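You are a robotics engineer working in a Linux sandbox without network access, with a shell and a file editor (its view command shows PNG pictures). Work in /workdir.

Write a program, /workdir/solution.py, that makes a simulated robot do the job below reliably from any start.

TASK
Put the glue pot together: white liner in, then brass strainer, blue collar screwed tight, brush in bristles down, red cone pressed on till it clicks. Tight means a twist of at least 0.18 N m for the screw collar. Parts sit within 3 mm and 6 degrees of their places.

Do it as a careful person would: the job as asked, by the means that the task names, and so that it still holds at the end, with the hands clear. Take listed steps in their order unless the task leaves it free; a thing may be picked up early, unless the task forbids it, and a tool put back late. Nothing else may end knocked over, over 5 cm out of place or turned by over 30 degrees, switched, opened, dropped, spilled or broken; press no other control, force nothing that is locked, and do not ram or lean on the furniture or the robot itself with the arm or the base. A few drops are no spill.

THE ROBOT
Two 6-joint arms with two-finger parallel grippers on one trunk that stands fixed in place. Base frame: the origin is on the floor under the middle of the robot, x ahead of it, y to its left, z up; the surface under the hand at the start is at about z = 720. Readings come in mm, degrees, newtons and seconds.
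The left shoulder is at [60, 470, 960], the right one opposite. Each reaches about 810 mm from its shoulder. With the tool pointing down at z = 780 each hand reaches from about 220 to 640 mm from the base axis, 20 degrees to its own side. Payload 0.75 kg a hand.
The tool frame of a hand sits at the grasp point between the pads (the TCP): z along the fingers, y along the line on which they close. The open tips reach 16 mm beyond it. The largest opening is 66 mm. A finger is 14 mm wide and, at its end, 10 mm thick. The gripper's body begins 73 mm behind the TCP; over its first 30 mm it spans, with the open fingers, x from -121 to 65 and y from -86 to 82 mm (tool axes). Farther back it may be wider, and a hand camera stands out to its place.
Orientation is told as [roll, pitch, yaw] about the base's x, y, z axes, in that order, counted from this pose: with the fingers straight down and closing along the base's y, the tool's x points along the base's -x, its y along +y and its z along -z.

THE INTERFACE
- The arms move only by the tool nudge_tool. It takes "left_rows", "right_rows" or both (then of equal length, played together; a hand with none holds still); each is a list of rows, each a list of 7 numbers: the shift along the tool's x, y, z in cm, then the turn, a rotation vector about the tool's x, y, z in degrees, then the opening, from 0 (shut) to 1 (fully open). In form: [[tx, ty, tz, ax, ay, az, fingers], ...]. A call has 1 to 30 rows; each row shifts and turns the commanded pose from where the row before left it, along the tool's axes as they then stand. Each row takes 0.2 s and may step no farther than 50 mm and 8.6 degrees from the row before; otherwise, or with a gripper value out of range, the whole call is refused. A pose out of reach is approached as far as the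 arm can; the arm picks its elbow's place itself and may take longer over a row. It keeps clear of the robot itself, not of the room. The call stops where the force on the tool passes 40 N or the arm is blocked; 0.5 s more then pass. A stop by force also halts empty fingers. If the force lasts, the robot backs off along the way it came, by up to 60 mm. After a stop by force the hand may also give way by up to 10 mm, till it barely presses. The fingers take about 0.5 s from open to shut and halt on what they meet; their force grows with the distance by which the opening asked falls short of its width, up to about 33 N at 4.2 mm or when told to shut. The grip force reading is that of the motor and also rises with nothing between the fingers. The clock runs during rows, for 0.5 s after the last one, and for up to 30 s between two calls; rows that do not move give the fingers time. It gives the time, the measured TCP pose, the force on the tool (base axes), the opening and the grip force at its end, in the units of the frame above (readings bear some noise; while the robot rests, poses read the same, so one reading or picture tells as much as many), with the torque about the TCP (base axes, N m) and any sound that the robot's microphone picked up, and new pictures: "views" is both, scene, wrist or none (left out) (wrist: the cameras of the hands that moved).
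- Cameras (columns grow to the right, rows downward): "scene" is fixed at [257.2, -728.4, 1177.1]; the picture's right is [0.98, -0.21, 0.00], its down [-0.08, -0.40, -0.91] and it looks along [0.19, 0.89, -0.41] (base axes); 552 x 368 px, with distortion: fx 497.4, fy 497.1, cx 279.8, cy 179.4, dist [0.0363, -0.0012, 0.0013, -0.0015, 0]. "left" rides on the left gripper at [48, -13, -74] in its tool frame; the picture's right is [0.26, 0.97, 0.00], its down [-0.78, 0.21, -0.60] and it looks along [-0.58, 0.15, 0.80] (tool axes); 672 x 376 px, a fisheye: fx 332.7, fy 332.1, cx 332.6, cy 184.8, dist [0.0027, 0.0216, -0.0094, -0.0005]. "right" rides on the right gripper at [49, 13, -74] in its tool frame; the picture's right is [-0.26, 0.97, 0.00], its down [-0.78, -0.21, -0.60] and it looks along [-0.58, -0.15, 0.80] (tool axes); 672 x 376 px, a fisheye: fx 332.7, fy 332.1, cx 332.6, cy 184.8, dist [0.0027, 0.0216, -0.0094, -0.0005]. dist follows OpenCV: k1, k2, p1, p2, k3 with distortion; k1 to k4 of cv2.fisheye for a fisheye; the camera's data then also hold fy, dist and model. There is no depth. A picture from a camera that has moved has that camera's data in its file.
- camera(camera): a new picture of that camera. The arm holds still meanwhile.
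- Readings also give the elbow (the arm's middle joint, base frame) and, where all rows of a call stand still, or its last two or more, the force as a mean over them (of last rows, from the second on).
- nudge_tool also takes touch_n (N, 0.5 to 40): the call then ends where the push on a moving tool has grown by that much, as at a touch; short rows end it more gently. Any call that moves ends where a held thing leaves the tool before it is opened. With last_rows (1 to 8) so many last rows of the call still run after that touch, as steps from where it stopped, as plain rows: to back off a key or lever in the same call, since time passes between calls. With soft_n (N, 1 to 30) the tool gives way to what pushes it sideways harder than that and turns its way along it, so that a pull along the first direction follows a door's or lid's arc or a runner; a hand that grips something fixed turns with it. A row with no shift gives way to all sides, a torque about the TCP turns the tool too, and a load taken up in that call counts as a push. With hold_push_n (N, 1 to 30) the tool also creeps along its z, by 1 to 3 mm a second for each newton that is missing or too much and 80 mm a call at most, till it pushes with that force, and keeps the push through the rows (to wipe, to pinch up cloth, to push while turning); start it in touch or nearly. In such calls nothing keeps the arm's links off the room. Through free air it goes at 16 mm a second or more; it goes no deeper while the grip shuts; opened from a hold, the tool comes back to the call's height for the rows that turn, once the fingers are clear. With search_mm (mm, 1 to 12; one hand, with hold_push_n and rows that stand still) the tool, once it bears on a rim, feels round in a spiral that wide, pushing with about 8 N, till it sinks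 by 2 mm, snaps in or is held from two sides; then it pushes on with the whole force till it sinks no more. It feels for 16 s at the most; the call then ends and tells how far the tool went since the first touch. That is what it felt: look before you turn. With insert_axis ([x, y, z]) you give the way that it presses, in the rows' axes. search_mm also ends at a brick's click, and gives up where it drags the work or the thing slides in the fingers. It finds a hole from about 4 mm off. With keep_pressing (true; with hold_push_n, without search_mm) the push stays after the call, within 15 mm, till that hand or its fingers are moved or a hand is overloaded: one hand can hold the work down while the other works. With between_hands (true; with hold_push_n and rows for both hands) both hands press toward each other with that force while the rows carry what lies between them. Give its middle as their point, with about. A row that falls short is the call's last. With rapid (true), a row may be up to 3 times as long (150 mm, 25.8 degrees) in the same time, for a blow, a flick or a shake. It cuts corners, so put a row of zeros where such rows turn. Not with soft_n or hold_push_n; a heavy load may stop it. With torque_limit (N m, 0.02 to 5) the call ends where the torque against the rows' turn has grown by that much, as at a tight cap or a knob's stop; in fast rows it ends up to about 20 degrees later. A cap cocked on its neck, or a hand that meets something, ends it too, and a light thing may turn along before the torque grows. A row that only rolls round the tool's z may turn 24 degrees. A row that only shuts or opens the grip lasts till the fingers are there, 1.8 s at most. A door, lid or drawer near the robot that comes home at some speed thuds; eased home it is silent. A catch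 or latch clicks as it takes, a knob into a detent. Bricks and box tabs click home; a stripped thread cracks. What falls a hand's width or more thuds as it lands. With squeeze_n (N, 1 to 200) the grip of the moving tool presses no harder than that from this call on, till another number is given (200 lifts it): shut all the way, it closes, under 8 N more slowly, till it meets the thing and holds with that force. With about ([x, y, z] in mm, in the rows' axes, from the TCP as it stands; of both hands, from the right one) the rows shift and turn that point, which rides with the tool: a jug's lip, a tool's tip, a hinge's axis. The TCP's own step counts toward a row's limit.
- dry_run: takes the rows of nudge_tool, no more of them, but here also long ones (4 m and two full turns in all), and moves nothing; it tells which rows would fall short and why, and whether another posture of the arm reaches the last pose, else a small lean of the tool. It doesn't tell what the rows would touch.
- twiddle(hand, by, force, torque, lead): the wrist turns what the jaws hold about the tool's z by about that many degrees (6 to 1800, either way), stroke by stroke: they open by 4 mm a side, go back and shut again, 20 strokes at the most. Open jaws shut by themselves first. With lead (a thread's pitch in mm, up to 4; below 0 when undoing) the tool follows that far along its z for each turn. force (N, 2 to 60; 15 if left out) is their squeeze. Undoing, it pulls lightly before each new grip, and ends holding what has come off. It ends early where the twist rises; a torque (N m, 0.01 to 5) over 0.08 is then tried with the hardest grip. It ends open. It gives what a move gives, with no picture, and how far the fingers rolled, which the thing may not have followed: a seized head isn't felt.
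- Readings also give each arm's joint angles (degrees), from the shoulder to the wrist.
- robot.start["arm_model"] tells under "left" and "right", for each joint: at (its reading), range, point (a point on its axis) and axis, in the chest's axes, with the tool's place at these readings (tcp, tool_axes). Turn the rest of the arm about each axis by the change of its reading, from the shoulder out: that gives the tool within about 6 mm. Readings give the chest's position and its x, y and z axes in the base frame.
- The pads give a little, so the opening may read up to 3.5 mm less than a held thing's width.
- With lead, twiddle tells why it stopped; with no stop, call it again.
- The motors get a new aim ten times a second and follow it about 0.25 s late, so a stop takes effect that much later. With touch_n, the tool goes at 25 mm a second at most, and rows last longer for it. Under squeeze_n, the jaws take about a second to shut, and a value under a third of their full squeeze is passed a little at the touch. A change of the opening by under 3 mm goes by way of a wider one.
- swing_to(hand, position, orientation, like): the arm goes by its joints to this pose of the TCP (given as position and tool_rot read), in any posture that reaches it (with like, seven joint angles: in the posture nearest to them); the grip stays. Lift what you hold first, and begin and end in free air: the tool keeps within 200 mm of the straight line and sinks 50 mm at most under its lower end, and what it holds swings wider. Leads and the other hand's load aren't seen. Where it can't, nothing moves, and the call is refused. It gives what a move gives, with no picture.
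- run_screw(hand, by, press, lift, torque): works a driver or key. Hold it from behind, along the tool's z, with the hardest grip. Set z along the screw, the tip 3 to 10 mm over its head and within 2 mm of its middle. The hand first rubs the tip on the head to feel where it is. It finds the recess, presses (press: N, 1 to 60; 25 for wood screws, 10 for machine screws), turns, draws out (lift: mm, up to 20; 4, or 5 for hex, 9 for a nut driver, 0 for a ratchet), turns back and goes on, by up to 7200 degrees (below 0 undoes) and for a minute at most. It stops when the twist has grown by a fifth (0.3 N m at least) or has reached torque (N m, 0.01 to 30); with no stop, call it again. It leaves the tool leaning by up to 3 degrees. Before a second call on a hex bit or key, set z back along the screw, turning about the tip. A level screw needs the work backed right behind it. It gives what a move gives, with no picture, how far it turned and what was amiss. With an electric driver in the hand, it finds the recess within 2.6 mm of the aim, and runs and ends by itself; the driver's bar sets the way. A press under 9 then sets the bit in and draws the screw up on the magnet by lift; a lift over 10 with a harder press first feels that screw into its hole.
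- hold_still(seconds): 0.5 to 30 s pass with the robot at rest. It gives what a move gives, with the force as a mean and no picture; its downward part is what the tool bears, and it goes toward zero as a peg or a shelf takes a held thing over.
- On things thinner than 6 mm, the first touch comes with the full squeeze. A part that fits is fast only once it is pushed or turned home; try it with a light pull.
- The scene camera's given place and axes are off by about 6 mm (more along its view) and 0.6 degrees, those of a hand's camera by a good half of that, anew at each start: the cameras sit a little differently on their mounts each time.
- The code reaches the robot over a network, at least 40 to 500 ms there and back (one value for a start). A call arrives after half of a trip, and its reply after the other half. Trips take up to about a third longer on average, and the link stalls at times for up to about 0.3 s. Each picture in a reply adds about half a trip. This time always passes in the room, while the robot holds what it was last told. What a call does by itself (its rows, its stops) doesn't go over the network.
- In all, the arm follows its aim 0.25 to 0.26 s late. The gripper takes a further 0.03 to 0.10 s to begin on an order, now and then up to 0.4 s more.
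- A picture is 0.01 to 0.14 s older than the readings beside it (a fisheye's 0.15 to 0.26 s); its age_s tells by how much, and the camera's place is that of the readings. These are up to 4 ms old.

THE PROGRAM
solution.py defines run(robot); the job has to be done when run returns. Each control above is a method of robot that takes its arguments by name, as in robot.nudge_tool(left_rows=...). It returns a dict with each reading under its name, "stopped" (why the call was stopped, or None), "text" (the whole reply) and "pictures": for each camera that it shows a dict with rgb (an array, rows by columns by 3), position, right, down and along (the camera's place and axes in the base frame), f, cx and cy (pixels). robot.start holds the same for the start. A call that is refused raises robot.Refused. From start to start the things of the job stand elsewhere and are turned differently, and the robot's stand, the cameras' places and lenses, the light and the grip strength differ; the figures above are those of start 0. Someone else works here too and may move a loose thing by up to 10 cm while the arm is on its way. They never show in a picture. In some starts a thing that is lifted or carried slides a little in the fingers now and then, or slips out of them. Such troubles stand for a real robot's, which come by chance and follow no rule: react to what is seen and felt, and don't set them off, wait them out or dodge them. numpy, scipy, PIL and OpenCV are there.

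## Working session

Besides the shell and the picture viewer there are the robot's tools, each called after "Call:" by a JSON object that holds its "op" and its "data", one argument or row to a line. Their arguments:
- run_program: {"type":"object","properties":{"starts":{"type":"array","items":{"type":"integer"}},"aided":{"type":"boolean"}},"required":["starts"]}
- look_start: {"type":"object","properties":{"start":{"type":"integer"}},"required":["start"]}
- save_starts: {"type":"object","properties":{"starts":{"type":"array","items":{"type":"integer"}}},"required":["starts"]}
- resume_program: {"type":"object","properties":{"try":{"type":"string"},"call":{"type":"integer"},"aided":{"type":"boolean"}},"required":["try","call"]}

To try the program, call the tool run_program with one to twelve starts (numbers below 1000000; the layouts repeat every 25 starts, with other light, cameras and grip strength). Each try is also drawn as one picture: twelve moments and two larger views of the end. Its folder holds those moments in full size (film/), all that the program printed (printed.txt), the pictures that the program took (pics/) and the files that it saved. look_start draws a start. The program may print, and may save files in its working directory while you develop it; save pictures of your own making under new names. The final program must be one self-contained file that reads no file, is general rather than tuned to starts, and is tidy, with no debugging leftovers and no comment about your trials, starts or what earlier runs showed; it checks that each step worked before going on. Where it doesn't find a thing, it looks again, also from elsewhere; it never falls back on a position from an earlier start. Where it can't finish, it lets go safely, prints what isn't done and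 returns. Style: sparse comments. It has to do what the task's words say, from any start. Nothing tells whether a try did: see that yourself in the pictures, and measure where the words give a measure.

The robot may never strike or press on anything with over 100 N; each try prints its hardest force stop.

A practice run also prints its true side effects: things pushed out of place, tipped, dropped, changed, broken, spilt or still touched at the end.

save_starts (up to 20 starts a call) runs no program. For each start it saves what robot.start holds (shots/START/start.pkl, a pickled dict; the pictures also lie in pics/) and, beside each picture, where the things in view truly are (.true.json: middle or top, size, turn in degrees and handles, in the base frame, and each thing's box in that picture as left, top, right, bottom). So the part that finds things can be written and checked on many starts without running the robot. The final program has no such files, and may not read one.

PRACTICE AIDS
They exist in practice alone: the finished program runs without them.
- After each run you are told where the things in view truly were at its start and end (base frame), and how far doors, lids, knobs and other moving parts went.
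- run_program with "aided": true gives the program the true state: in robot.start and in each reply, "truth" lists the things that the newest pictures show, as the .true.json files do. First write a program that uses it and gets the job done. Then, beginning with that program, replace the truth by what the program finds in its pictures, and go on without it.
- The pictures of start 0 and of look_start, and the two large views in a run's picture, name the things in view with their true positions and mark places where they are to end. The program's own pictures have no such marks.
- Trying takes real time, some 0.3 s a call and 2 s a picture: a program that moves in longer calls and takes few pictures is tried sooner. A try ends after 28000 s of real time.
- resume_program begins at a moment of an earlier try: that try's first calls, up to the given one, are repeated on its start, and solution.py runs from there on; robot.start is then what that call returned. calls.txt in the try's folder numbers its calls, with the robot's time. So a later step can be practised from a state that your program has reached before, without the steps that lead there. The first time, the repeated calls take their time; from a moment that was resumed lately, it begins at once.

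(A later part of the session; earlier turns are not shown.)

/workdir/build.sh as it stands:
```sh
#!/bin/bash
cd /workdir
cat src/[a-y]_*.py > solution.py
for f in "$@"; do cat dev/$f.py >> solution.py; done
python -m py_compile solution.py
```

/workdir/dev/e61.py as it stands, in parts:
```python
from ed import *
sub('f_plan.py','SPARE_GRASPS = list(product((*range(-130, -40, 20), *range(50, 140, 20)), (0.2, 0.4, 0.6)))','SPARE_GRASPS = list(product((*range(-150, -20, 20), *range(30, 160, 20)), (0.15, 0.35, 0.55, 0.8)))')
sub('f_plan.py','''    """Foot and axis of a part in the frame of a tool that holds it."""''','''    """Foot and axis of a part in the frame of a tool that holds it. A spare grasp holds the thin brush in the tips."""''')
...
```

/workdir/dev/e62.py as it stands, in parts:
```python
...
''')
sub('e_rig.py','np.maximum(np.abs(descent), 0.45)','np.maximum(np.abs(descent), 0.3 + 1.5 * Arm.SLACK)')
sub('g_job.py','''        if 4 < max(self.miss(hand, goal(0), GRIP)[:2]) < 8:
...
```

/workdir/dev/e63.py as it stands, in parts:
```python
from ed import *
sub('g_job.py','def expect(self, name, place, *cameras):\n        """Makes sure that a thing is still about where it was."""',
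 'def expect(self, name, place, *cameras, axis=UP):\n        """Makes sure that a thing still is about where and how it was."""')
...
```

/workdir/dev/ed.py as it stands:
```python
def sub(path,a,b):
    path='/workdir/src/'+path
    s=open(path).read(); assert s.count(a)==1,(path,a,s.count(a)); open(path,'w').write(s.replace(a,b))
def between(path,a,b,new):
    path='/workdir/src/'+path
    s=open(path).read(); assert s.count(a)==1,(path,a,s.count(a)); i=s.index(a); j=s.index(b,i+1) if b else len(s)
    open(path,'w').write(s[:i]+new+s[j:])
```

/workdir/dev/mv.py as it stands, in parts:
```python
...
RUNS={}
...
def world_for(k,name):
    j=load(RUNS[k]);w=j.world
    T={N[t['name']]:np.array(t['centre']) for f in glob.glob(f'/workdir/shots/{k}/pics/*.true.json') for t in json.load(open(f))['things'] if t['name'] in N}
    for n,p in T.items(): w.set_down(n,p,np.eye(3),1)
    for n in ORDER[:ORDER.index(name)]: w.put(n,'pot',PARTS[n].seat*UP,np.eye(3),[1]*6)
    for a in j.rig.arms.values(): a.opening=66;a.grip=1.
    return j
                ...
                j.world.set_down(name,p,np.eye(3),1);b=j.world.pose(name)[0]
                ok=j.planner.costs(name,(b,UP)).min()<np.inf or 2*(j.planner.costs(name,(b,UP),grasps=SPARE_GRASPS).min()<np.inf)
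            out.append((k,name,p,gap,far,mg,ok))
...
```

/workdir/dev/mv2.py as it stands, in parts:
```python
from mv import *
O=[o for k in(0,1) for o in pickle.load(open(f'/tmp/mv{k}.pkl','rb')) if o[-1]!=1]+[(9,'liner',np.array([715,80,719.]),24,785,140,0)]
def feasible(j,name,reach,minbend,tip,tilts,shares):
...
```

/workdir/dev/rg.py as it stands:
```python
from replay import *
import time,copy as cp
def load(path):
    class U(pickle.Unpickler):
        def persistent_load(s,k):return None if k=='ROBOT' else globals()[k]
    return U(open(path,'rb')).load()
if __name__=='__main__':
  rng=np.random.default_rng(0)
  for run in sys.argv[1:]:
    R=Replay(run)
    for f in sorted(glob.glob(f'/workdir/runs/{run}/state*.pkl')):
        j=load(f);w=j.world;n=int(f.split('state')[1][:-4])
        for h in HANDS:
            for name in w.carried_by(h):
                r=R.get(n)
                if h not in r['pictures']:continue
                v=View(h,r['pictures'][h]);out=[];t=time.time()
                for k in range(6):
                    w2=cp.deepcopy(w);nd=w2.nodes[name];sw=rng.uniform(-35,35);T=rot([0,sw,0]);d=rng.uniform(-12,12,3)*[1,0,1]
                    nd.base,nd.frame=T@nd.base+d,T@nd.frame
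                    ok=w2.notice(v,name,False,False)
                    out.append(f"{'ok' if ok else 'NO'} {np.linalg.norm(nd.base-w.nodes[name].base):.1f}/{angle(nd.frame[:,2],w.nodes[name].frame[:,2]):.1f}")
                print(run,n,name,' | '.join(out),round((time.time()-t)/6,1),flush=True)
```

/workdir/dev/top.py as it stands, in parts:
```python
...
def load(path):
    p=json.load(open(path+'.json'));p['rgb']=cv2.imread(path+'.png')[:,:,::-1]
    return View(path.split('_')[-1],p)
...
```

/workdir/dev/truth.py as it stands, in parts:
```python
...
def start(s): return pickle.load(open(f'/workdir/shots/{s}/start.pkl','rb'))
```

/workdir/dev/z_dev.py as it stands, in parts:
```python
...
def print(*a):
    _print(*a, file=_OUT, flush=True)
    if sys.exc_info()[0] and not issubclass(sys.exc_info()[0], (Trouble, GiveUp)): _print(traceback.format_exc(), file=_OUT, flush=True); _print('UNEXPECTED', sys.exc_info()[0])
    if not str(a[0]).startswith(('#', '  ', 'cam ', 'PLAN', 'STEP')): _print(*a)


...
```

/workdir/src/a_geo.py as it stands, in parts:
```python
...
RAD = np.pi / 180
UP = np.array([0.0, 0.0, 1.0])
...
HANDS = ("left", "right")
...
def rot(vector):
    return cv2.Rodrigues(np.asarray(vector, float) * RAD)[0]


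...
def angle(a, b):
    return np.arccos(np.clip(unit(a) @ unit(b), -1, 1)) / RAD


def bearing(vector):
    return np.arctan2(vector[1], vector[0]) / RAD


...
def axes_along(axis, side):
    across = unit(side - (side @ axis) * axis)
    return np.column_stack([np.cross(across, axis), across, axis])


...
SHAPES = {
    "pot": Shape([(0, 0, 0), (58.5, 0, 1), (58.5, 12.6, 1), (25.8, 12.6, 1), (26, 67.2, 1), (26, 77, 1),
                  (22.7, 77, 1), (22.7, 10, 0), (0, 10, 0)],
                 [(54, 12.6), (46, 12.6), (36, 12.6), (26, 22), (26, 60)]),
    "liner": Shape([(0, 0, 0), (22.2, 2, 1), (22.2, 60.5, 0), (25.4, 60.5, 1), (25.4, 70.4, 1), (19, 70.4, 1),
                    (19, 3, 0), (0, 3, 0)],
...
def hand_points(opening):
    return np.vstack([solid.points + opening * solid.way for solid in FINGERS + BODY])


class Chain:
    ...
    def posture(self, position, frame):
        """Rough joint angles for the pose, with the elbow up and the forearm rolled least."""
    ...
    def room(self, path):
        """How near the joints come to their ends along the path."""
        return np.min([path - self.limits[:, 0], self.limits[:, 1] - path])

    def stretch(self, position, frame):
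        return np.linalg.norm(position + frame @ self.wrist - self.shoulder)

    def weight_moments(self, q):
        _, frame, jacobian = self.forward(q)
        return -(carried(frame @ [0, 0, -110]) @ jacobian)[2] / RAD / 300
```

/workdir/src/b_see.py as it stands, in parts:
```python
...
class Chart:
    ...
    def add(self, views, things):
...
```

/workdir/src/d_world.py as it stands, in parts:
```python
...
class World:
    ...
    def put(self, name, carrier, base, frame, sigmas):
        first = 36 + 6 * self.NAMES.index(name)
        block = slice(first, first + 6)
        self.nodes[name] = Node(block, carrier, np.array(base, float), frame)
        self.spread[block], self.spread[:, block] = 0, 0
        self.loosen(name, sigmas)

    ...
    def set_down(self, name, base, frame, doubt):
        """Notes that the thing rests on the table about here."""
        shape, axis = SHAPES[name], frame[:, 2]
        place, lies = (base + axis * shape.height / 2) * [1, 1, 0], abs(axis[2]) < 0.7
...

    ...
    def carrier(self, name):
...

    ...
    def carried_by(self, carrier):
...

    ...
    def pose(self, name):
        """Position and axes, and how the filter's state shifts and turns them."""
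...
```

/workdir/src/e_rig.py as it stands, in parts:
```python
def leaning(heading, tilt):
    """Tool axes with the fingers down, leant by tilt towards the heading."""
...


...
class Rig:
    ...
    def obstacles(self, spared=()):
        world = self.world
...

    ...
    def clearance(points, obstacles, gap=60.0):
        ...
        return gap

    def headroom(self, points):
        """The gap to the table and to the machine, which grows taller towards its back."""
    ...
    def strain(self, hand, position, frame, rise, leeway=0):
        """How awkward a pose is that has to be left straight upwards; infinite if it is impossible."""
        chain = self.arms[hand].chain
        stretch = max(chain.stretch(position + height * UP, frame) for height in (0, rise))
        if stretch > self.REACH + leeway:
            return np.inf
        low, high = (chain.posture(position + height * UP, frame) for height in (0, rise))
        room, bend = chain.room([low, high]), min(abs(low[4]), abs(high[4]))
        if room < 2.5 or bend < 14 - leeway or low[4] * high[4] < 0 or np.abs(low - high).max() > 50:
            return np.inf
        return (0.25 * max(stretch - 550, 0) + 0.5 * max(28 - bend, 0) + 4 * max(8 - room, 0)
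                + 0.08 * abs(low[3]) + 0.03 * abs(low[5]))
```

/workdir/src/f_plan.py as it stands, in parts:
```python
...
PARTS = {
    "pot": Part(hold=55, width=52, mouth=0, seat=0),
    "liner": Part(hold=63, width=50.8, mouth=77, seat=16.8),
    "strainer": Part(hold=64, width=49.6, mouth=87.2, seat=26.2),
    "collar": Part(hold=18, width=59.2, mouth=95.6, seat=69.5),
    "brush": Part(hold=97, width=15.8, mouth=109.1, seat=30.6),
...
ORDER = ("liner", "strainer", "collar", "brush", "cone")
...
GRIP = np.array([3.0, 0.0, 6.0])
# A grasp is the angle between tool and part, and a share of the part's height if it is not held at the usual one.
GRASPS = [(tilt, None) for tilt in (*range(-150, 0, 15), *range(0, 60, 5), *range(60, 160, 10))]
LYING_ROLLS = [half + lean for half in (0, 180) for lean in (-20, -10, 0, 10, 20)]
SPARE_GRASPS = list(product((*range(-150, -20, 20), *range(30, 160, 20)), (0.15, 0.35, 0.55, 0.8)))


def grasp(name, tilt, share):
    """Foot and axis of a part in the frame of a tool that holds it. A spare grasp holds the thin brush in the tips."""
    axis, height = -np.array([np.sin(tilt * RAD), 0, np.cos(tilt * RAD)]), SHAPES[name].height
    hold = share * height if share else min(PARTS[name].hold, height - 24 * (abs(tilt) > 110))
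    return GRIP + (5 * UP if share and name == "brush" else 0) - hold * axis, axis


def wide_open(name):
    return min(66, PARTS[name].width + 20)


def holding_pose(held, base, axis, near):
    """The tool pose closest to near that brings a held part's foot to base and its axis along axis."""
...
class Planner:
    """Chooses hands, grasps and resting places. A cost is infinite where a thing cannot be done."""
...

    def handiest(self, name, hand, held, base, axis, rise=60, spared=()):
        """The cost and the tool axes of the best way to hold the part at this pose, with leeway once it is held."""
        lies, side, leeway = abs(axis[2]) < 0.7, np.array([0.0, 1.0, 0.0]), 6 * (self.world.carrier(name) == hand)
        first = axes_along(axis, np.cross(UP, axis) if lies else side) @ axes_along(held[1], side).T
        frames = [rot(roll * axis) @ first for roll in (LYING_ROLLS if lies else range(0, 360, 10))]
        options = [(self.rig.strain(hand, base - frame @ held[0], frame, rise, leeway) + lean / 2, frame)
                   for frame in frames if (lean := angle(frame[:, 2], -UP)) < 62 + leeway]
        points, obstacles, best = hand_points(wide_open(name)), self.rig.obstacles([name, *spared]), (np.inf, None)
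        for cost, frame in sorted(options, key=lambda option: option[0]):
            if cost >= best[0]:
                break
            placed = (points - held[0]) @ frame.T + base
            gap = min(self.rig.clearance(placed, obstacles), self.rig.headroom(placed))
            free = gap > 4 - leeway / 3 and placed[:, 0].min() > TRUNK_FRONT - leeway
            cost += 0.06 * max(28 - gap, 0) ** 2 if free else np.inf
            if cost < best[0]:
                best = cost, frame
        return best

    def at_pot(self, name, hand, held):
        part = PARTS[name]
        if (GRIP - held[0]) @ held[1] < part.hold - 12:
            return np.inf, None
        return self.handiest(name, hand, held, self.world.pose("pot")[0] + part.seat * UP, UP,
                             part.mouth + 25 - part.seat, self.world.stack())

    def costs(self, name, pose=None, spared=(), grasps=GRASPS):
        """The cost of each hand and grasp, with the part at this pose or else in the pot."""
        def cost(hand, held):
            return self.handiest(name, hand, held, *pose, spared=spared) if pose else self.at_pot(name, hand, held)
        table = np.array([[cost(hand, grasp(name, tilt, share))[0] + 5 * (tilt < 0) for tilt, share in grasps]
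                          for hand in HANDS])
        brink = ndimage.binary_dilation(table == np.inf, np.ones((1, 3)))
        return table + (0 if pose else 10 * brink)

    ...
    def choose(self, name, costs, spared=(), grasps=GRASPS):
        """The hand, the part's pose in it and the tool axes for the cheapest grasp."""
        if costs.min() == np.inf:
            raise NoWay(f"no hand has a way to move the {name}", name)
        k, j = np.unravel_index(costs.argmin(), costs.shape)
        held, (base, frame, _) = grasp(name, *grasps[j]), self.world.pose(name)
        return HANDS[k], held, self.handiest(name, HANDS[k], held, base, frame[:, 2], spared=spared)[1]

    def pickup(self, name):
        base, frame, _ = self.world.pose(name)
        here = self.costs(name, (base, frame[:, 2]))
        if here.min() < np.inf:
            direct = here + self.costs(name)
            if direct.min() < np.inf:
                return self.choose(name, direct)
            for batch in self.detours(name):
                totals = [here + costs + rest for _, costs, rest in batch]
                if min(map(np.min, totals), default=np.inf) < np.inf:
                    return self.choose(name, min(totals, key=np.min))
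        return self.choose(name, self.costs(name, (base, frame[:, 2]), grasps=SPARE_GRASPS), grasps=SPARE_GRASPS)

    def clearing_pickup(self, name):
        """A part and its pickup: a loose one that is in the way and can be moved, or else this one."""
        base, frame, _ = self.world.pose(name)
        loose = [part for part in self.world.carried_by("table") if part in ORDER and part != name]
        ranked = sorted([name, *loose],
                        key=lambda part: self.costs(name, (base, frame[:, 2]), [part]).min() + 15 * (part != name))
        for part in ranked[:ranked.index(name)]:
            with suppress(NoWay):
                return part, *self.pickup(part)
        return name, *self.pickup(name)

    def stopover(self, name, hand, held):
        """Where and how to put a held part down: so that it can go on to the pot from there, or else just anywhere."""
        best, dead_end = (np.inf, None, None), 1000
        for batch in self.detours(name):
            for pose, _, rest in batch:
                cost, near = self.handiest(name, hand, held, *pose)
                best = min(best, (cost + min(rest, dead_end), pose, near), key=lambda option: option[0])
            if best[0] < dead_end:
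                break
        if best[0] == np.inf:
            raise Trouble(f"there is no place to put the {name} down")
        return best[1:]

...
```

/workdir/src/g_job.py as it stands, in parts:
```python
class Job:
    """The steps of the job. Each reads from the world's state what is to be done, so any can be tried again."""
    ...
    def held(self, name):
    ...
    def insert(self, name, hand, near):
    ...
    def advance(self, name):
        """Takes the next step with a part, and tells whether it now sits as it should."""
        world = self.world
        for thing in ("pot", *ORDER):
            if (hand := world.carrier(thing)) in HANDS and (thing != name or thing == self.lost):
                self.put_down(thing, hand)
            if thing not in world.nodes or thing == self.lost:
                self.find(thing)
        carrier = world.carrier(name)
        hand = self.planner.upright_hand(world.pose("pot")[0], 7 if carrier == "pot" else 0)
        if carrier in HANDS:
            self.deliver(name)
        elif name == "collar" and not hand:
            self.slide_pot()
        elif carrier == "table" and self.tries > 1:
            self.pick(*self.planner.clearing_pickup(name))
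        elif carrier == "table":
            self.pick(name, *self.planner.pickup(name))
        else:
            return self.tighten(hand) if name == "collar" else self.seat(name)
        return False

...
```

```bash
cd /workdir && cat > /tmp/e2.py <<'E'
import sys; sys.path.insert(0,'/workdir/dev')
from ed import *
f='f_plan.py'
sub(f,'''SPARE_GRASPS = list(product((*range(-150, -20, 20), *range(30, 160, 20)), (0.15, 0.35, 0.55, 0.8)))
''','''# Spare grasps only serve to move a part to a better place; with the tool nearly flat they reach farthest.
SPARE_GRASPS = [*product((*range(-150, -20, 20), *range(30, 160, 20)), (0.15, 0.35, 0.55, 0.8)),
                *product(range(54, 84, 4), (None, 0.65, 0.8))]
''')
sub(f,'''rise=60, spared=()):''','''rise=60, spared=(), spare=False):''')
sub(f,'''        options = [(self.rig.strain(hand, base - frame @ held[0], frame, rise, leeway) + lean / 2, frame)
                   for frame in frames if (lean := angle(frame[:, 2], -UP)) < 62 + leeway]
''','''        options = [(self.rig.strain(hand, base - frame @ held[0], frame, rise, leeway) + lean / 2 + 25 * (lean > 68),
                    frame) for frame in frames if (lean := angle(frame[:, 2], -UP)) < (84 if spare else 62) + leeway]
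''')
between(f,'''    def costs(self''','''        brink =''','''    def costs(self, name, pose=None, spared=(), spare=False):
        """The cost of each hand and grasp, with the part at this pose or else in the pot."""
        def cost(hand, held):
            if pose:
                return self.handiest(name, hand, held, *pose, spared=spared, spare=spare)[0]
            return self.at_pot(name, hand, held)[0]

        table = np.array([[cost(hand, grasp(name, tilt, share)) + 5 * (tilt < 0)
                           for tilt, share in (SPARE_GRASPS if spare else GRASPS)] for hand in HANDS])
''')
sub(f,'''spared=(), grasps=GRASPS):
        """The hand,''','''spared=(), spare=False):
        """The hand,''')
sub(f,'''        held, (base, frame, _) = grasp(name, *grasps[j]), self.world.pose(name)
        return HANDS[k], held, self.handiest(name, HANDS[k], held, base, frame[:, 2], spared=spared)[1]
''','''        held, (base, frame, _) = grasp(name, *(SPARE_GRASPS if spare else GRASPS)[j]), self.world.pose(name)
        return HANDS[k], held, self.handiest(name, HANDS[k], held, base, frame[:, 2], spared=spared, spare=spare)[1]
''')
sub(f,'''frame[:, 2]), grasps=SPARE_GRASPS), grasps=SPARE_GRASPS)''','''frame[:, 2]), spare=True), spare=True)''')
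sub(f,'''self.handiest(name, hand, held, *pose)
                best''','''self.handiest(name, hand, held, *pose, spare=True)
                best''')
E
python3 /tmp/e2.py && sed -i 's/after=lambda j, out, n, c, \*a, grasps=GRASPS: print(.PLAN., n, out\[0\], .grasp., grasps\[c.argmin() % len(grasps)\]/after=lambda j, out, n, c, *a, spare=False: print("PLAN", n, out[0], "grasp", (SPARE_GRASPS if spare else GRASPS)[c.argmin() % c.shape[1]]/' dev/z_dev.py && grep -n "PLAN" dev/z_dev.py | tail -1 && sed -i 's/grasps=SPARE_GRASPS/spare=True/' dev/mv.py && cat > dev/mv3.py <<'E'
from mv import *
O=[o for k in(0,1) for o in pickle.load(open(f'/tmp/mv{k}.pkl','rb')) if o[-1]!=1]+[(9,'liner',np.array([715,80,719.]),24,785,140,0)]
for k,name,p,gap,far,mg,ok in sorted(O,key=lambda o:o[:2])[int(sys.argv[1])::2]:
    j=world_for(k,name);w=j.world;w.set_down(name,p,np.eye(3),1);b=w.pose(name)[0];P=j.planner
    s=f'{k:2d} {name:8s} gap{gap:3.0f} far{far:4.0f} m{mg:4.0f} was{int(ok)} '
    try:
        c=P.costs(name,(b,UP),spare=True);hand,held,near=P.choose(name,c,spare=True)
        s+=f'{hand[0]} {SPARE_GRASPS[c.argmin()%c.shape[1]]} cost{c.min():.0f} '
        w.put(name,hand,held[0],axes_along(held[1],np.array([0,1.,0])),[1]*6)
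        if P.at_pot(name,hand,held)[0]<np.inf:s+='direct'
        else:
            t=time.time();(base,axis),n2=P.stopover(name,hand,held);s+=f'-> {base.round()} ax{axis[2]:.1f} lean{angle(n2[:,2],-UP):.0f} head{bearing(n2[:,2]):.0f} {time.time()-t:.0f}s'
    except Trouble as e:s+='!!! '+str(e)
    print(s,flush=True)
E
cd dev && (OMP_NUM_THREADS=1 python3 mv3.py 0 > /tmp/a0.txt 2>&1 & OMP_NUM_THREADS=1 python3 mv3.py 1 > /tmp/a1.txt 2>&1; wait); cat /tmp/a0.txt /tmp/a1.txt | sort -n
```

```text
105:_wrap(Planner, 'choose', after=lambda j, out, n, c, *a, spare=False: print("PLAN", n, out[0], "grasp", (SPARE_GRASPS if spare else GRASPS)[c.argmin() % c.shape[1]], 'cost', round(c.min()), 'heading', round(bearing(-out[2][:, 0]))))
 2 strainer gap 99 far 650 m  35 was0 !!! no hand has a way to move the strainer
 4 cone     gap 13 far 695 m 265 was2 r (50, 0.8) cost36 direct
 4 cone     gap 13 far 772 m 159 was0 !!! no hand has a way to move the cone
 4 cone     gap 17 far 772 m 147 was0 !!! no hand has a way to move the cone
 4 cone     gap 33 far 765 m 149 was0 !!! no hand has a way to move the cone
 4 cone     gap 42 far 800 m 124 was0 !!! no hand has a way to move the cone
 4 cone     gap 51 far 753 m 149 was2 r (50, 0.8) cost55 direct
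 4 cone     gap 64 far 786 m 115 was0 !!! no hand has a way to move the cone
 4 cone     gap 84 far 763 m 121 was0 !!! no hand has a way to move the cone
 4 strainer gap 99 far 689 m  33 was0 !!! no hand has a way to move the strainer
 8 cone     gap 19 far 760 m 127 was0 !!! no hand has a way to move the cone
 8 cone     gap 19 far 786 m 122 was0 !!! no hand has a way to move the cone
 8 cone     gap 39 far 762 m 113 was0 !!! no hand has a way to move the cone
 8 cone     gap 45 far 793 m  94 was0 !!! no hand has a way to move the cone
 8 cone     gap 56 far 757 m 106 was2 r (50, 0.8) cost63 direct
 8 cone     gap 69 far 791 m  78 was0 !!! no hand has a way to move the cone
 8 cone     gap 71 far 746 m 106 was2 r (50, 0.8) cost49 direct
 8 cone     gap 90 far 779 m  72 was0 !!! no hand has a way to move the cone
 8 cone     gap 99 far 759 m  78 was0 !!! no hand has a way to move the cone
 8 strainer gap 13 far 776 m 132 was0 !!! no hand has a way to move the strainer
 8 strainer gap 41 far 772 m 120 was0 !!! no hand has a way to move the strainer
 9 cone     gap 19 far 780 m 176 was0 !!! no hand has a way to move the cone
 9 cone     gap 39 far 746 m 200 was2 r (50, 0.8) cost48 direct
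 9 cone     gap 50 far 755 m 181 was2 r (50, 0.8) cost57 direct
 9 cone     gap 50 far 788 m 149 was0 !!! no hand has a way to move the cone
 9 cone     gap 69 far 757 m 167 was2 r (50, 0.8) cost59 direct
 9 cone     gap 83 far 787 m 132 was0 !!! no hand has a way to move the cone
 9 cone     gap 91 far 753 m 160 was2 r (50, 0.8) cost53 direct
 9 cone     gap 99 far 756 m 115 was2 r (50, 0.8) cost58 direct
 9 cone     gap 99 far 776 m 126 was0 !!! no hand has a way to move the cone
 9 liner    gap 23 far 790 m 149 was0 !!! no hand has a way to move the liner
 9 liner    gap 24 far 785 m 140 was0 !!! no hand has a way to move the liner
 9 liner    gap 52 far 790 m 137 was0 !!! no hand has a way to move the liner
 9 liner    gap 77 far 780 m 105 was0 !!! no hand has a way to move the liner
 9 liner    gap 93 far 762 m  73 was0 !!! no hand has a way to move the liner
12 brush    gap 26 far 783 m 127 was0 l (54, 0.8) cost62 direct
12 brush    gap 40 far 812 m 108 was0 !!! no hand has a way to move the brush
12 brush    gap 54 far 799 m  92 was0 !!! no hand has a way to move the brush
12 strainer gap 99 far 715 m  41 was0 !!! no hand has a way to move the strainer
17 liner    gap 85 far 641 m  34 was0 !!! no hand has a way to move the liner
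19 brush    gap 13 far 791 m 147 was0 !!! no hand has a way to move the brush
19 brush    gap 33 far 800 m 121 was0 !!! no hand has a way to move the brush
19 brush    gap 52 far 799 m 104 was0 !!! no hand has a way to move the brush
19 brush    gap 70 far 789 m  94 was0 !!! no hand has a way to move the brush
24 strainer gap 26 far 723 m 108 was0 !!! no hand has a way to move the strainer
```

```bash
cd /workdir/dev && cat > /tmp/d1.py <<'E'
import sys; sys.path.insert(0,'/workdir/dev')
from mv import *
for k,name,p,hand,tilt,share in((9,'cone',[714,-107,719.],'right',74,.8),(19,'brush',[736,-119,720.],'right',82,None),(9,'liner',[715,80,719.],'left',70,None),(9,'liner',[715,80,719.],'left',78,None)):
    j=world_for(k,name);w=j.world;w.set_down(name,np.array(p),np.eye(3),1);b=w.pose(name)[0];rig=j.rig;ch=rig.arms[hand].chain
    held=grasp(name,tilt,share);print(k,name,tilt,b)
    for dh in range(-20,21,5):
        F=leaning(bearing(b-ch.shoulder)+dh,tilt);pos=b-F@held[0]
        P=hand_points(wide_open(name))@F.T+pos
        print(dh,round(ch.stretch(pos,F)),round(ch.stretch(pos+60*UP,F)),ch.posture(pos,F).round(),ch.posture(pos+60*UP,F).round(),rig.strain(hand,pos,F,60),round(rig.clearance(P,rig.obstacles([name]))),round(rig.headroom(P)))
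E
python3 /tmp/d1.py
```

```text
9 cone 74 [ 714.   -107.    719.38]
-20 583 572 [ 36.  77.  43.  67. -28. -57.] [ 36.  67.  50.  72. -27. -62.] inf 55 12
-15 576 565 [ 34.  75.  47.  54. -24. -46.] [ 34.  66.  53.  59. -23. -52.] inf 60 12
-10 572 560 [ 33.  73.  50.  38. -21. -33.] [ 33.  64.  56.  44. -19. -38.] inf 60 12
-5 569 557 [ 31.  73.  52.  20. -19. -17.] [ 31.  64.  57.  24. -16. -21.] inf 60 12
0 568 556 [ 29.  72.  52.  -0. -18.  -0.] [ 29.  64.  58.  -0. -15.  -0.] inf 60 12
5 569 557 [ 27.  73.  52. -20. -19.  17.] [ 27.  64.  57. -24. -16.  21.] inf 60 12
10 572 560 [ 26.  73.  50. -39. -21.  33.] [ 26.  64.  56. -44. -19.  38.] inf 60 12
15 576 565 [ 24.  75.  47. -54. -24.  46.] [ 24.  66.  53. -59. -23.  52.] inf 60 12
20 583 572 [ 22.  77.  43. -67. -28.  57.] [ 22.  67.  50. -72. -27.  62.] inf 60 12
19 brush 82 [ 736.   -119.    720.11]
-20 586 577 [ 34.  75.  41.  60. -31. -52.] [ 34.  66.  47.  64. -30. -57.] inf 17 80
-15 579 570 [ 33.  73.  46.  47. -28. -41.] [ 33.  64.  51.  52. -26. -46.] inf 17 78
-10 574 565 [ 31.  71.  49.  33. -25. -28.] [ 31.  63.  54.  37. -23. -33.] inf 17 77
-5 571 562 [ 29.  71.  51.  17. -24. -15.] [ 29.  62.  55.  20. -20. -18.] inf 17 76
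0 570 561 [ 27.  70.  51.  -0. -23.  -0.] [ 27.  62.  56.  -0. -20.  -0.] inf 19 74
5 571 562 [ 26.  71.  51. -17. -24.  15.] [ 26.  62.  55. -20. -20.  18.] inf 24 73
10 574 565 [ 24.  71.  49. -33. -25.  28.] [ 24.  63.  54. -37. -23.  33.] inf 32 72
15 579 570 [ 22.  73.  46. -47. -28.  41.] [ 22.  64.  51. -52. -26.  46.] inf 34 72
20 586 577 [ 20.  75.  41. -60. -31.  52.] [ 20.  66.  47. -64. -30.  57.] inf 34 71
9 liner 70 [715.   80.  719.4]
-20 595 587 [ 24.  78.  33.  88.  25. -97.] [ 24.  69.  40.  83.  25. -92.] inf 19 21
-15 588 581 [ 26.  75.  39. -81. -19.  74.] [ 26.  67.  44.  90.  19. -97.] inf 12 22
-10 583 576 [ 27.  74.  43. -67. -14.  61.] [ 27.  65.  48. -80. -13.  75.] inf 6 29
-5 581 573 [ 29.  73.  44. -42.  -9.  40.] [ 29.  64.  49. -61.  -7.  59.] inf 4 38
0 580 572 [31. 72. 45. -0. -7. -0.] [31. 64. 50. -0. -4. -0.] inf 2 47
5 581 573 [ 32.  73.  44.  42.  -9. -40.] [ 32.  64.  49.  61.  -7. -59.] inf -2 55
10 583 576 [ 34.  74.  43.  66. -14. -61.] [ 34.  65.  48.  80. -13. -75.] inf -3 62
15 588 580 [ 36.  75.  39.  81. -19. -74.] [ 36.  67.  45. -90.  19.  97.] inf -3 68
20 595 587 [ 37.  78.  33. -88.  25.  98.] [ 37.  69.  40. -83.  25.  92.] inf -3 73
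9 liner 78 [715.   80.  719.4]
-20 593 582 [ 24.  80.  35. -68. -28.  59.] [ 24.  70.  43. -71. -28.  63.] inf -1 21
-15 586 575 [ 26.  77.  41. -54. -25.  47.] [ 26.  68.  48. -58. -23.  52.] inf -1 23
-10 581 570 [ 27.  76.  44. -38. -22.  33.] [ 27.  67.  51. -43. -20.  38.] inf 0 29
-5 578 567 [ 29.  75.  46. -20. -20.  17.] [ 29.  66.  52. -23. -17.  21.] inf -2 38
0 577 566 [ 31.  74.  47.  -0. -19.  -0.] [ 31.  65.  53.  -0. -16.  -0.] inf -2 47
5 578 567 [ 33.  75.  46.  20. -20. -17.] [ 33.  66.  52.  23. -17. -21.] inf -5 55
10 581 570 [ 34.  76.  44.  38. -22. -33.] [ 34.  66.  51.  43. -20. -38.] inf -8 62
15 586 575 [ 36.  77.  41.  54. -25. -47.] [ 36.  68.  48.  58. -23. -52.] inf -10 63
20 593 582 [ 38.  80.  35.  68. -28. -59.] [ 38.  70.  43.  71. -28. -63.] inf -8 63
```

```bash
cd /workdir && cp bak/src_046/f_plan.py src/f_plan.py && sed -i 's/\*a, spare=False: print("PLAN", n, out\[0\], "grasp", (SPARE_GRASPS if spare else GRASPS)/*a, grasps=GRASPS: print("PLAN", n, out[0], "grasp", grasps/' dev/z_dev.py && sed -i 's/spare=True/grasps=SPARE_GRASPS/' dev/mv.py && cd dev && cat > /tmp/d2.py <<'E'
import sys; sys.path.insert(0,'/workdir/dev')
from mv import *
j=world_for(9,'liner');rig=j.rig;ch=rig.arms['left'].chain;u=rot([0,0,-31])[:,0]
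def ok(pos,F,reach,room,bend):
    if ch.stretch(pos,F)>reach:return False
    lo,hi=ch.posture(pos,F),ch.posture(pos+60*UP,F)
    return ch.room([lo,hi])>=room and (not bend or min(abs(lo[4]),abs(hi[4]))>=bend and lo[4]*hi[4]>0 and np.abs(lo-hi).max()<50)
for label,hold in(('cone 45',45),('liner',63),('brush 105',105)):
  for reach,room,bend,tip in((592,2.5,14,0),(592,2.5,14,6),(598,2.5,8,6),(598,1,14,6),(598,1,8,6),(598,0,0,6)):
    best=(0,)
    for tilt,dh in product(range(40,72,2),range(0,21,5)):
        F=leaning(-31+dh,tilt);a,b=600,820
        for _ in range(8):
            m=(a+b)/2;p=ch.shoulder*[1,1,0]+m*u+(719.5+hold)*UP-F@(GRIP+tip*UP)
            a,b=(m,b) if ok(p,F,reach,room,bend) else (a,m)
        best=max(best,(round(a),tilt,dh))
    print(label,(reach,room,bend,tip),best)
# how the reading of the shoulder joint differs from the estimated true angle, and the largest readings seen
offs=[]
for k,f in RUNS.items():
    j=load(f)
    for h in HANDS:
        o,fl,_=j.world.errors[j.world.blocks[h]].reshape(3,6);c=j.rig.arms[h].chain
        q=np.array([30,67,45,0,20,0.]);offs.append(o+fl*c.weight_moments(q))
print(np.mean(offs,0),np.std(offs,0))
mx=[]
for d in glob.glob('/workdir/runs/0[34]*/log.pkl'):
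    L=pickle.load(open(d,'rb'));mx.append((max(r[h+'_joint angles'][1] for _,_,r in L for h in HANDS),d.split('/')[-2]))
print(sorted(mx)[-8:])
E
python3 /tmp/d2.py
```

```text
cone 45 (592, 2.5, 14, 0) (729, 70, 5)
cone 45 (592, 2.5, 14, 6) (737, 70, 5)
cone 45 (598, 2.5, 8, 6) (740, 68, 0)
cone 45 (598, 1, 14, 6) (743, 68, 10)
cone 45 (598, 1, 8, 6) (745, 68, 5)
cone 45 (598, 0, 0, 6) (753, 64, 0)
liner (592, 2.5, 14, 0) (739, 70, 10)
liner (592, 2.5, 14, 6) (746, 70, 10)
liner (598, 2.5, 8, 6) (750, 70, 0)
liner (598, 1, 14, 6) (752, 70, 10)
liner (598, 1, 8, 6) (756, 70, 5)
liner (598, 0, 0, 6) (762, 68, 0)
brush 105 (592, 2.5, 14, 0) (755, 60, 15)
brush 105 (592, 2.5, 14, 6) (761, 60, 15)
brush 105 (598, 2.5, 8, 6) (768, 66, 10)
brush 105 (598, 1, 14, 6) (768, 68, 15)
brush 105 (598, 1, 8, 6) (773, 66, 10)
brush 105 (598, 0, 0, 6) (780, 70, 0)
[-0.02  0.17 -0.21 -0.1   0.22 -0.51] [0.96 0.3  0.45 2.24 1.25 1.86]
[(67.2, '031_start58'), (67.3, '044_start162'), (67.4, '042_start143'), (67.6, '044_start158'), (67.7, '038_start108'), (68.1, '034_start83'), (68.6, '032_start73'), (70.7, '031_start62')]
```

```bash
cd /workdir && cat > /tmp/e3.py <<'E'
import sys; sys.path.insert(0,'/workdir/dev')
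from ed import *
f='f_plan.py'
between(f,'''# A grasp is the angle''','''def wide_open''','''LYING_ROLLS = [half + lean for half in (0, 180) for lean in (-20, -10, 0, 10, 20)]
# A grasp is the angle between tool and part, a share of the part's height if it is not held at the usual one,
# and how much farther out in the fingers it is held.
GRASPS = [(tilt, None, 0) for tilt in (*range(-150, 0, 15), *range(0, 60, 5), *range(60, 160, 10))]
SPARE_GRASPS = list(product((*range(-150, -20, 20), *range(30, 160, 20)), (0.15, 0.35, 0.55, 0.8), [0]))
FAR_GRASPS = list(product(range(50, 68, 4), (None, 0.8), range(2, 16, 3)))


def grasp(name, tilt, share, out):
    """Foot and axis of a part in the frame of a tool that holds it. A spare grasp holds the thin brush in the tips."""
    axis, height = -np.array([np.sin(tilt * RAD), 0, np.cos(tilt * RAD)]), SHAPES[name].height
    hold = share * height if share else min(PARTS[name].hold, height - 24 * (abs(tilt) > 110))
    return GRIP + max(out, 5 if share and name == "brush" else 0) * UP - hold * axis, axis


''')
between(f,'''    def handiest(''','''        first =''','''    def handiest(self, name, hand, held, base, axis, rise=60, spared=(), far=False):
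        """The cost and the tool axes of the best way to hold the part at this pose; with leeway if held or far."""
        lies, side = abs(axis[2]) < 0.7, np.array([0.0, 1.0, 0.0])
        leeway = 6 * (far or self.world.carrier(name) == hand)
''')
sub(f,'''        part = PARTS[name]
        if (GRIP - held[0]) @ held[1] < part.hold - 12:
''','''        part, pinch = PARTS[name], GRIP - held[0]
        if pinch @ held[1] < part.hold - 12 or np.linalg.norm(np.cross(pinch, held[1])) > 9:
''')
between(f,'''        def cost(hand, held):''','''        brink =''','''        def cost(hand, held):
            if pose:
                return self.handiest(name, hand, held, *pose, spared=spared, far=grasps is FAR_GRASPS)[0]
            return self.at_pot(name, hand, held)[0]

        table = np.array([[cost(hand, grasp(name, tilt, share, out)) + 5 * (tilt < 0) + 5 * out
                           for tilt, share, out in grasps] for hand in HANDS])
''')
sub(f,'''        return HANDS[k], held, self.handiest(name, HANDS[k], held, base, frame[:, 2], spared=spared)[1]
''','''        _, near = self.handiest(name, HANDS[k], held, base, frame[:, 2], spared=spared, far=grasps is FAR_GRASPS)
        return HANDS[k], held, near
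''')
between(f,'''    def clearing_pickup(''','''    def stopover(''','''    def other_pickup(self, name):
        """A part and its pickup: a loose one that is in the way, or else this one, if need be at full reach."""
        base, frame, _ = self.world.pose(name)
        pose, loose = (base, frame[:, 2]), [part for part in self.world.carried_by("table") if part in ORDER]
        ranked = sorted(loose, key=lambda part: (self.costs(name, pose, [part]).min() + 15 * (part != name), part != name))
        for part in ranked[:ranked.index(name) + 1]:
            with suppress(NoWay):
                return part, *self.pickup(part)
        return name, *self.choose(name, self.costs(name, pose, grasps=FAR_GRASPS), grasps=FAR_GRASPS)

''')
sub(f,'''        pose, loose = (base, frame[:, 2]), [part for part in self.world.carried_by("table") if part in ORDER]
        ranked = sorted(loose, key=lambda part: (self.costs(name, pose, [part]).min() + 15 * (part != name), part != name))
''','''        pose = base, frame[:, 2]
        loose = [part for part in self.world.carried_by("table") if part in ORDER and part != name]
        ranked = sorted([name, *loose], key=lambda part: self.costs(name, pose, [part]).min() + 15 * (part != name))
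''')
sub('g_job.py','clearing_pickup','other_pickup')
sub('e_rig.py','''        if room < 2.5 or bend < 14 - leeway or low[4] * high[4] < 0 or np.abs(low - high).max() > 50:''','''        if room < 2.5 - leeway / 4 or bend < 14 - leeway or low[4] * high[4] < 0 or np.abs(low - high).max() > 50:''')
E
python3 /tmp/e3.py && sed -i 's/c=P.costs(name,(b,UP),spare=True);hand,held,near=P.choose(name,c,spare=True)/c=P.costs(name,(b,UP),grasps=FAR_GRASPS);hand,held,near=P.choose(name,c,grasps=FAR_GRASPS)/; s/{SPARE_GRASPS\[/{FAR_GRASPS[/; s/if o\[-1\]!=1\]/if o[-1]==0]/' dev/mv3.py && cd dev && (OMP_NUM_THREADS=1 python3 mv3.py 0 > /tmp/a0.txt 2>&1 & OMP_NUM_THREADS=1 python3 mv3.py 1 > /tmp/a1.txt 2>&1; wait); cat /tmp/a0.txt /tmp/a1.txt | sort -n
```

```text
 2 strainer gap 99 far 650 m  35 was0 l (50, None, 2) cost105 direct
 4 cone     gap 13 far 772 m 159 was0 r (54, 0.8, 5) cost115 direct
 4 cone     gap 17 far 772 m 147 was0 l (50, 0.8, 11) cost149 direct
 4 cone     gap 33 far 765 m 149 was0 r (54, 0.8, 2) cost78 direct
 4 cone     gap 42 far 800 m 124 was0 !!! no hand has a way to move the cone
 4 cone     gap 64 far 786 m 115 was0 !!! no hand has a way to move the cone
 4 cone     gap 84 far 763 m 121 was0 r (50, 0.8, 2) cost76 direct
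 4 strainer gap 99 far 689 m  33 was0 !!! no hand has a way to move the strainer
 8 cone     gap 19 far 760 m 127 was0 r (66, 0.8, 2) cost114 direct
 8 cone     gap 19 far 786 m 122 was0 !!! no hand has a way to move the cone
 8 cone     gap 39 far 762 m 113 was0 r (50, 0.8, 2) cost90 direct
 8 cone     gap 45 far 793 m  94 was0 !!! no hand has a way to move the cone
 8 cone     gap 69 far 791 m  78 was0 !!! no hand has a way to move the cone
 8 cone     gap 90 far 779 m  72 was0 r (54, 0.8, 14) cost137 -> [ 435. -225.  719.] ax1.0 lean54 head30 19s
 8 cone     gap 99 far 759 m  78 was0 r (50, 0.8, 2) cost68 direct
 8 strainer gap 13 far 776 m 132 was0 l (54, None, 2) cost103 direct
 8 strainer gap 41 far 772 m 120 was0 l (54, None, 2) cost77 direct
 9 cone     gap 19 far 780 m 176 was0 r (54, 0.8, 14) cost141 -> [ 465. -300.  719.] ax1.0 lean54 head20 16s
 9 cone     gap 50 far 788 m 149 was0 !!! no hand has a way to move the cone
 9 cone     gap 83 far 787 m 132 was0 !!! no hand has a way to move the cone
 9 cone     gap 99 far 776 m 126 was0 r (54, 0.8, 11) cost122 direct
 9 liner    gap 23 far 790 m 149 was0 l (58, None, 14) cost155 -> [480. 360. 719.] ax1.0 lean58 head-10 13s
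 9 liner    gap 24 far 785 m 140 was0 l (58, None, 14) cost149 -> [480. 360. 719.] ax1.0 lean58 head-10 10s
 9 liner    gap 52 far 790 m 137 was0 l (58, None, 14) cost145 -> [480. 360. 719.] ax1.0 lean58 head-10 13s
 9 liner    gap 77 far 780 m 105 was0 l (58, None, 5) cost132 direct
 9 liner    gap 93 far 762 m  73 was0 l (50, None, 2) cost109 direct
12 brush    gap 26 far 783 m 127 was0 l (58, 0.8, 2) cost71 direct
12 brush    gap 40 far 812 m 108 was0 !!! no hand has a way to move the brush
12 brush    gap 54 far 799 m  92 was0 r (62, None, 8) cost118 direct
12 strainer gap 99 far 715 m  41 was0 l (50, None, 5) cost124 direct
17 liner    gap 85 far 641 m  34 was0 l (50, None, 5) cost121 direct
19 brush    gap 13 far 791 m 147 was0 r (58, 0.8, 2) cost83 direct
19 brush    gap 33 far 800 m 121 was0 r (62, None, 8) cost118 direct
19 brush    gap 52 far 799 m 104 was0 r (62, None, 8) cost115 direct
19 brush    gap 70 far 789 m  94 was0 r (58, 0.8, 2) cost79 direct
24 strainer gap 26 far 723 m 108 was0 r (62, None, 8) cost133 direct
```

```bash
cd /workdir && sed -i 's/np.cross(pinch, held\[1\])) > 9:/np.cross(pinch, held[1])) > 7.5:/' src/f_plan.py && cd dev && cat > /tmp/d3.py <<'E'
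import sys; sys.path.insert(0,'/workdir/dev')
from rg import *
o=[]
for f in glob.glob('/workdir/runs/04[2-5]*/state*.pkl'):
    j=load(f)
    for h in HANDS:
        for n in j.world.carried_by(h):
            b,a=j.held(n);o.append((round(float(np.linalg.norm(np.cross(GRIP-b,a))),1),n,f[14:]))
o.sort();print(len(o),np.percentile([x[0] for x in o],[50,90,99]),o[-8:])
E
python3 /tmp/d3.py; cat > /workdir/dev/z_tips.py <<'E'


def _experiment(robot):
    pickup, done = Planner.pickup, set()
    natural = abs(robot.start["truth"][0]["centre"][0] - 504) < 2 and abs(robot.start["truth"][0]["centre"][1] - 66) < 2

    def forced(self, name):
        if name in done or name == "collar":
            return pickup(self, name)
        base, frame, _ = self.world.pose(name)
        out = (8, 11, 14)[(int(base[0]) + ORDER.index(name)) % 3]
        costs = self.costs(name, (base, frame[:, 2]), grasps=FAR_GRASPS)
        costs[:, [not (g[2] == out and g[0] >= 54 and (g[1] is None) == (name != "cone")) for g in FAR_GRASPS]] = np.inf
        if costs.min() == np.inf:
            return pickup(self, name)
        return self.choose(name, costs, grasps=FAR_GRASPS)

    pick = Job.pick

    def my_pick(self, name, *a):
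        try:
            pick(self, name, *a)
            done.add(name)
        except Trouble as e:
            if "moved" not in str(e):
                done.add(name)
            raise
    if not natural:
        Planner.pickup, Job.pick = forced, my_pick
    _run(robot)
E
cd /workdir && python3 -c "
import json;print(json.load(open('shots/9/pics/000_scene.true.json'))['things'][0]['name'])" && ./build.sh z_dev z_tips
```

```text
207 [0.8  2.04 3.68] [(2.8, 'cone', '042_start138/state173.pkl'), (2.9, 'strainer', '044_start159/state59.pkl'), (3.1, 'cone', '042_start144/state168.pkl'), (3.2, 'brush', '044_start162/state242.pkl'), (3.3, 'collar', '042_start144/state73.pkl'), (3.7, 'cone', '042_start142/state154.pkl'), (5.3, 'cone', '042_start139/state160.pkl'), (5.5, 'brush', '044_start158/state189.pkl')]
glue pot
```

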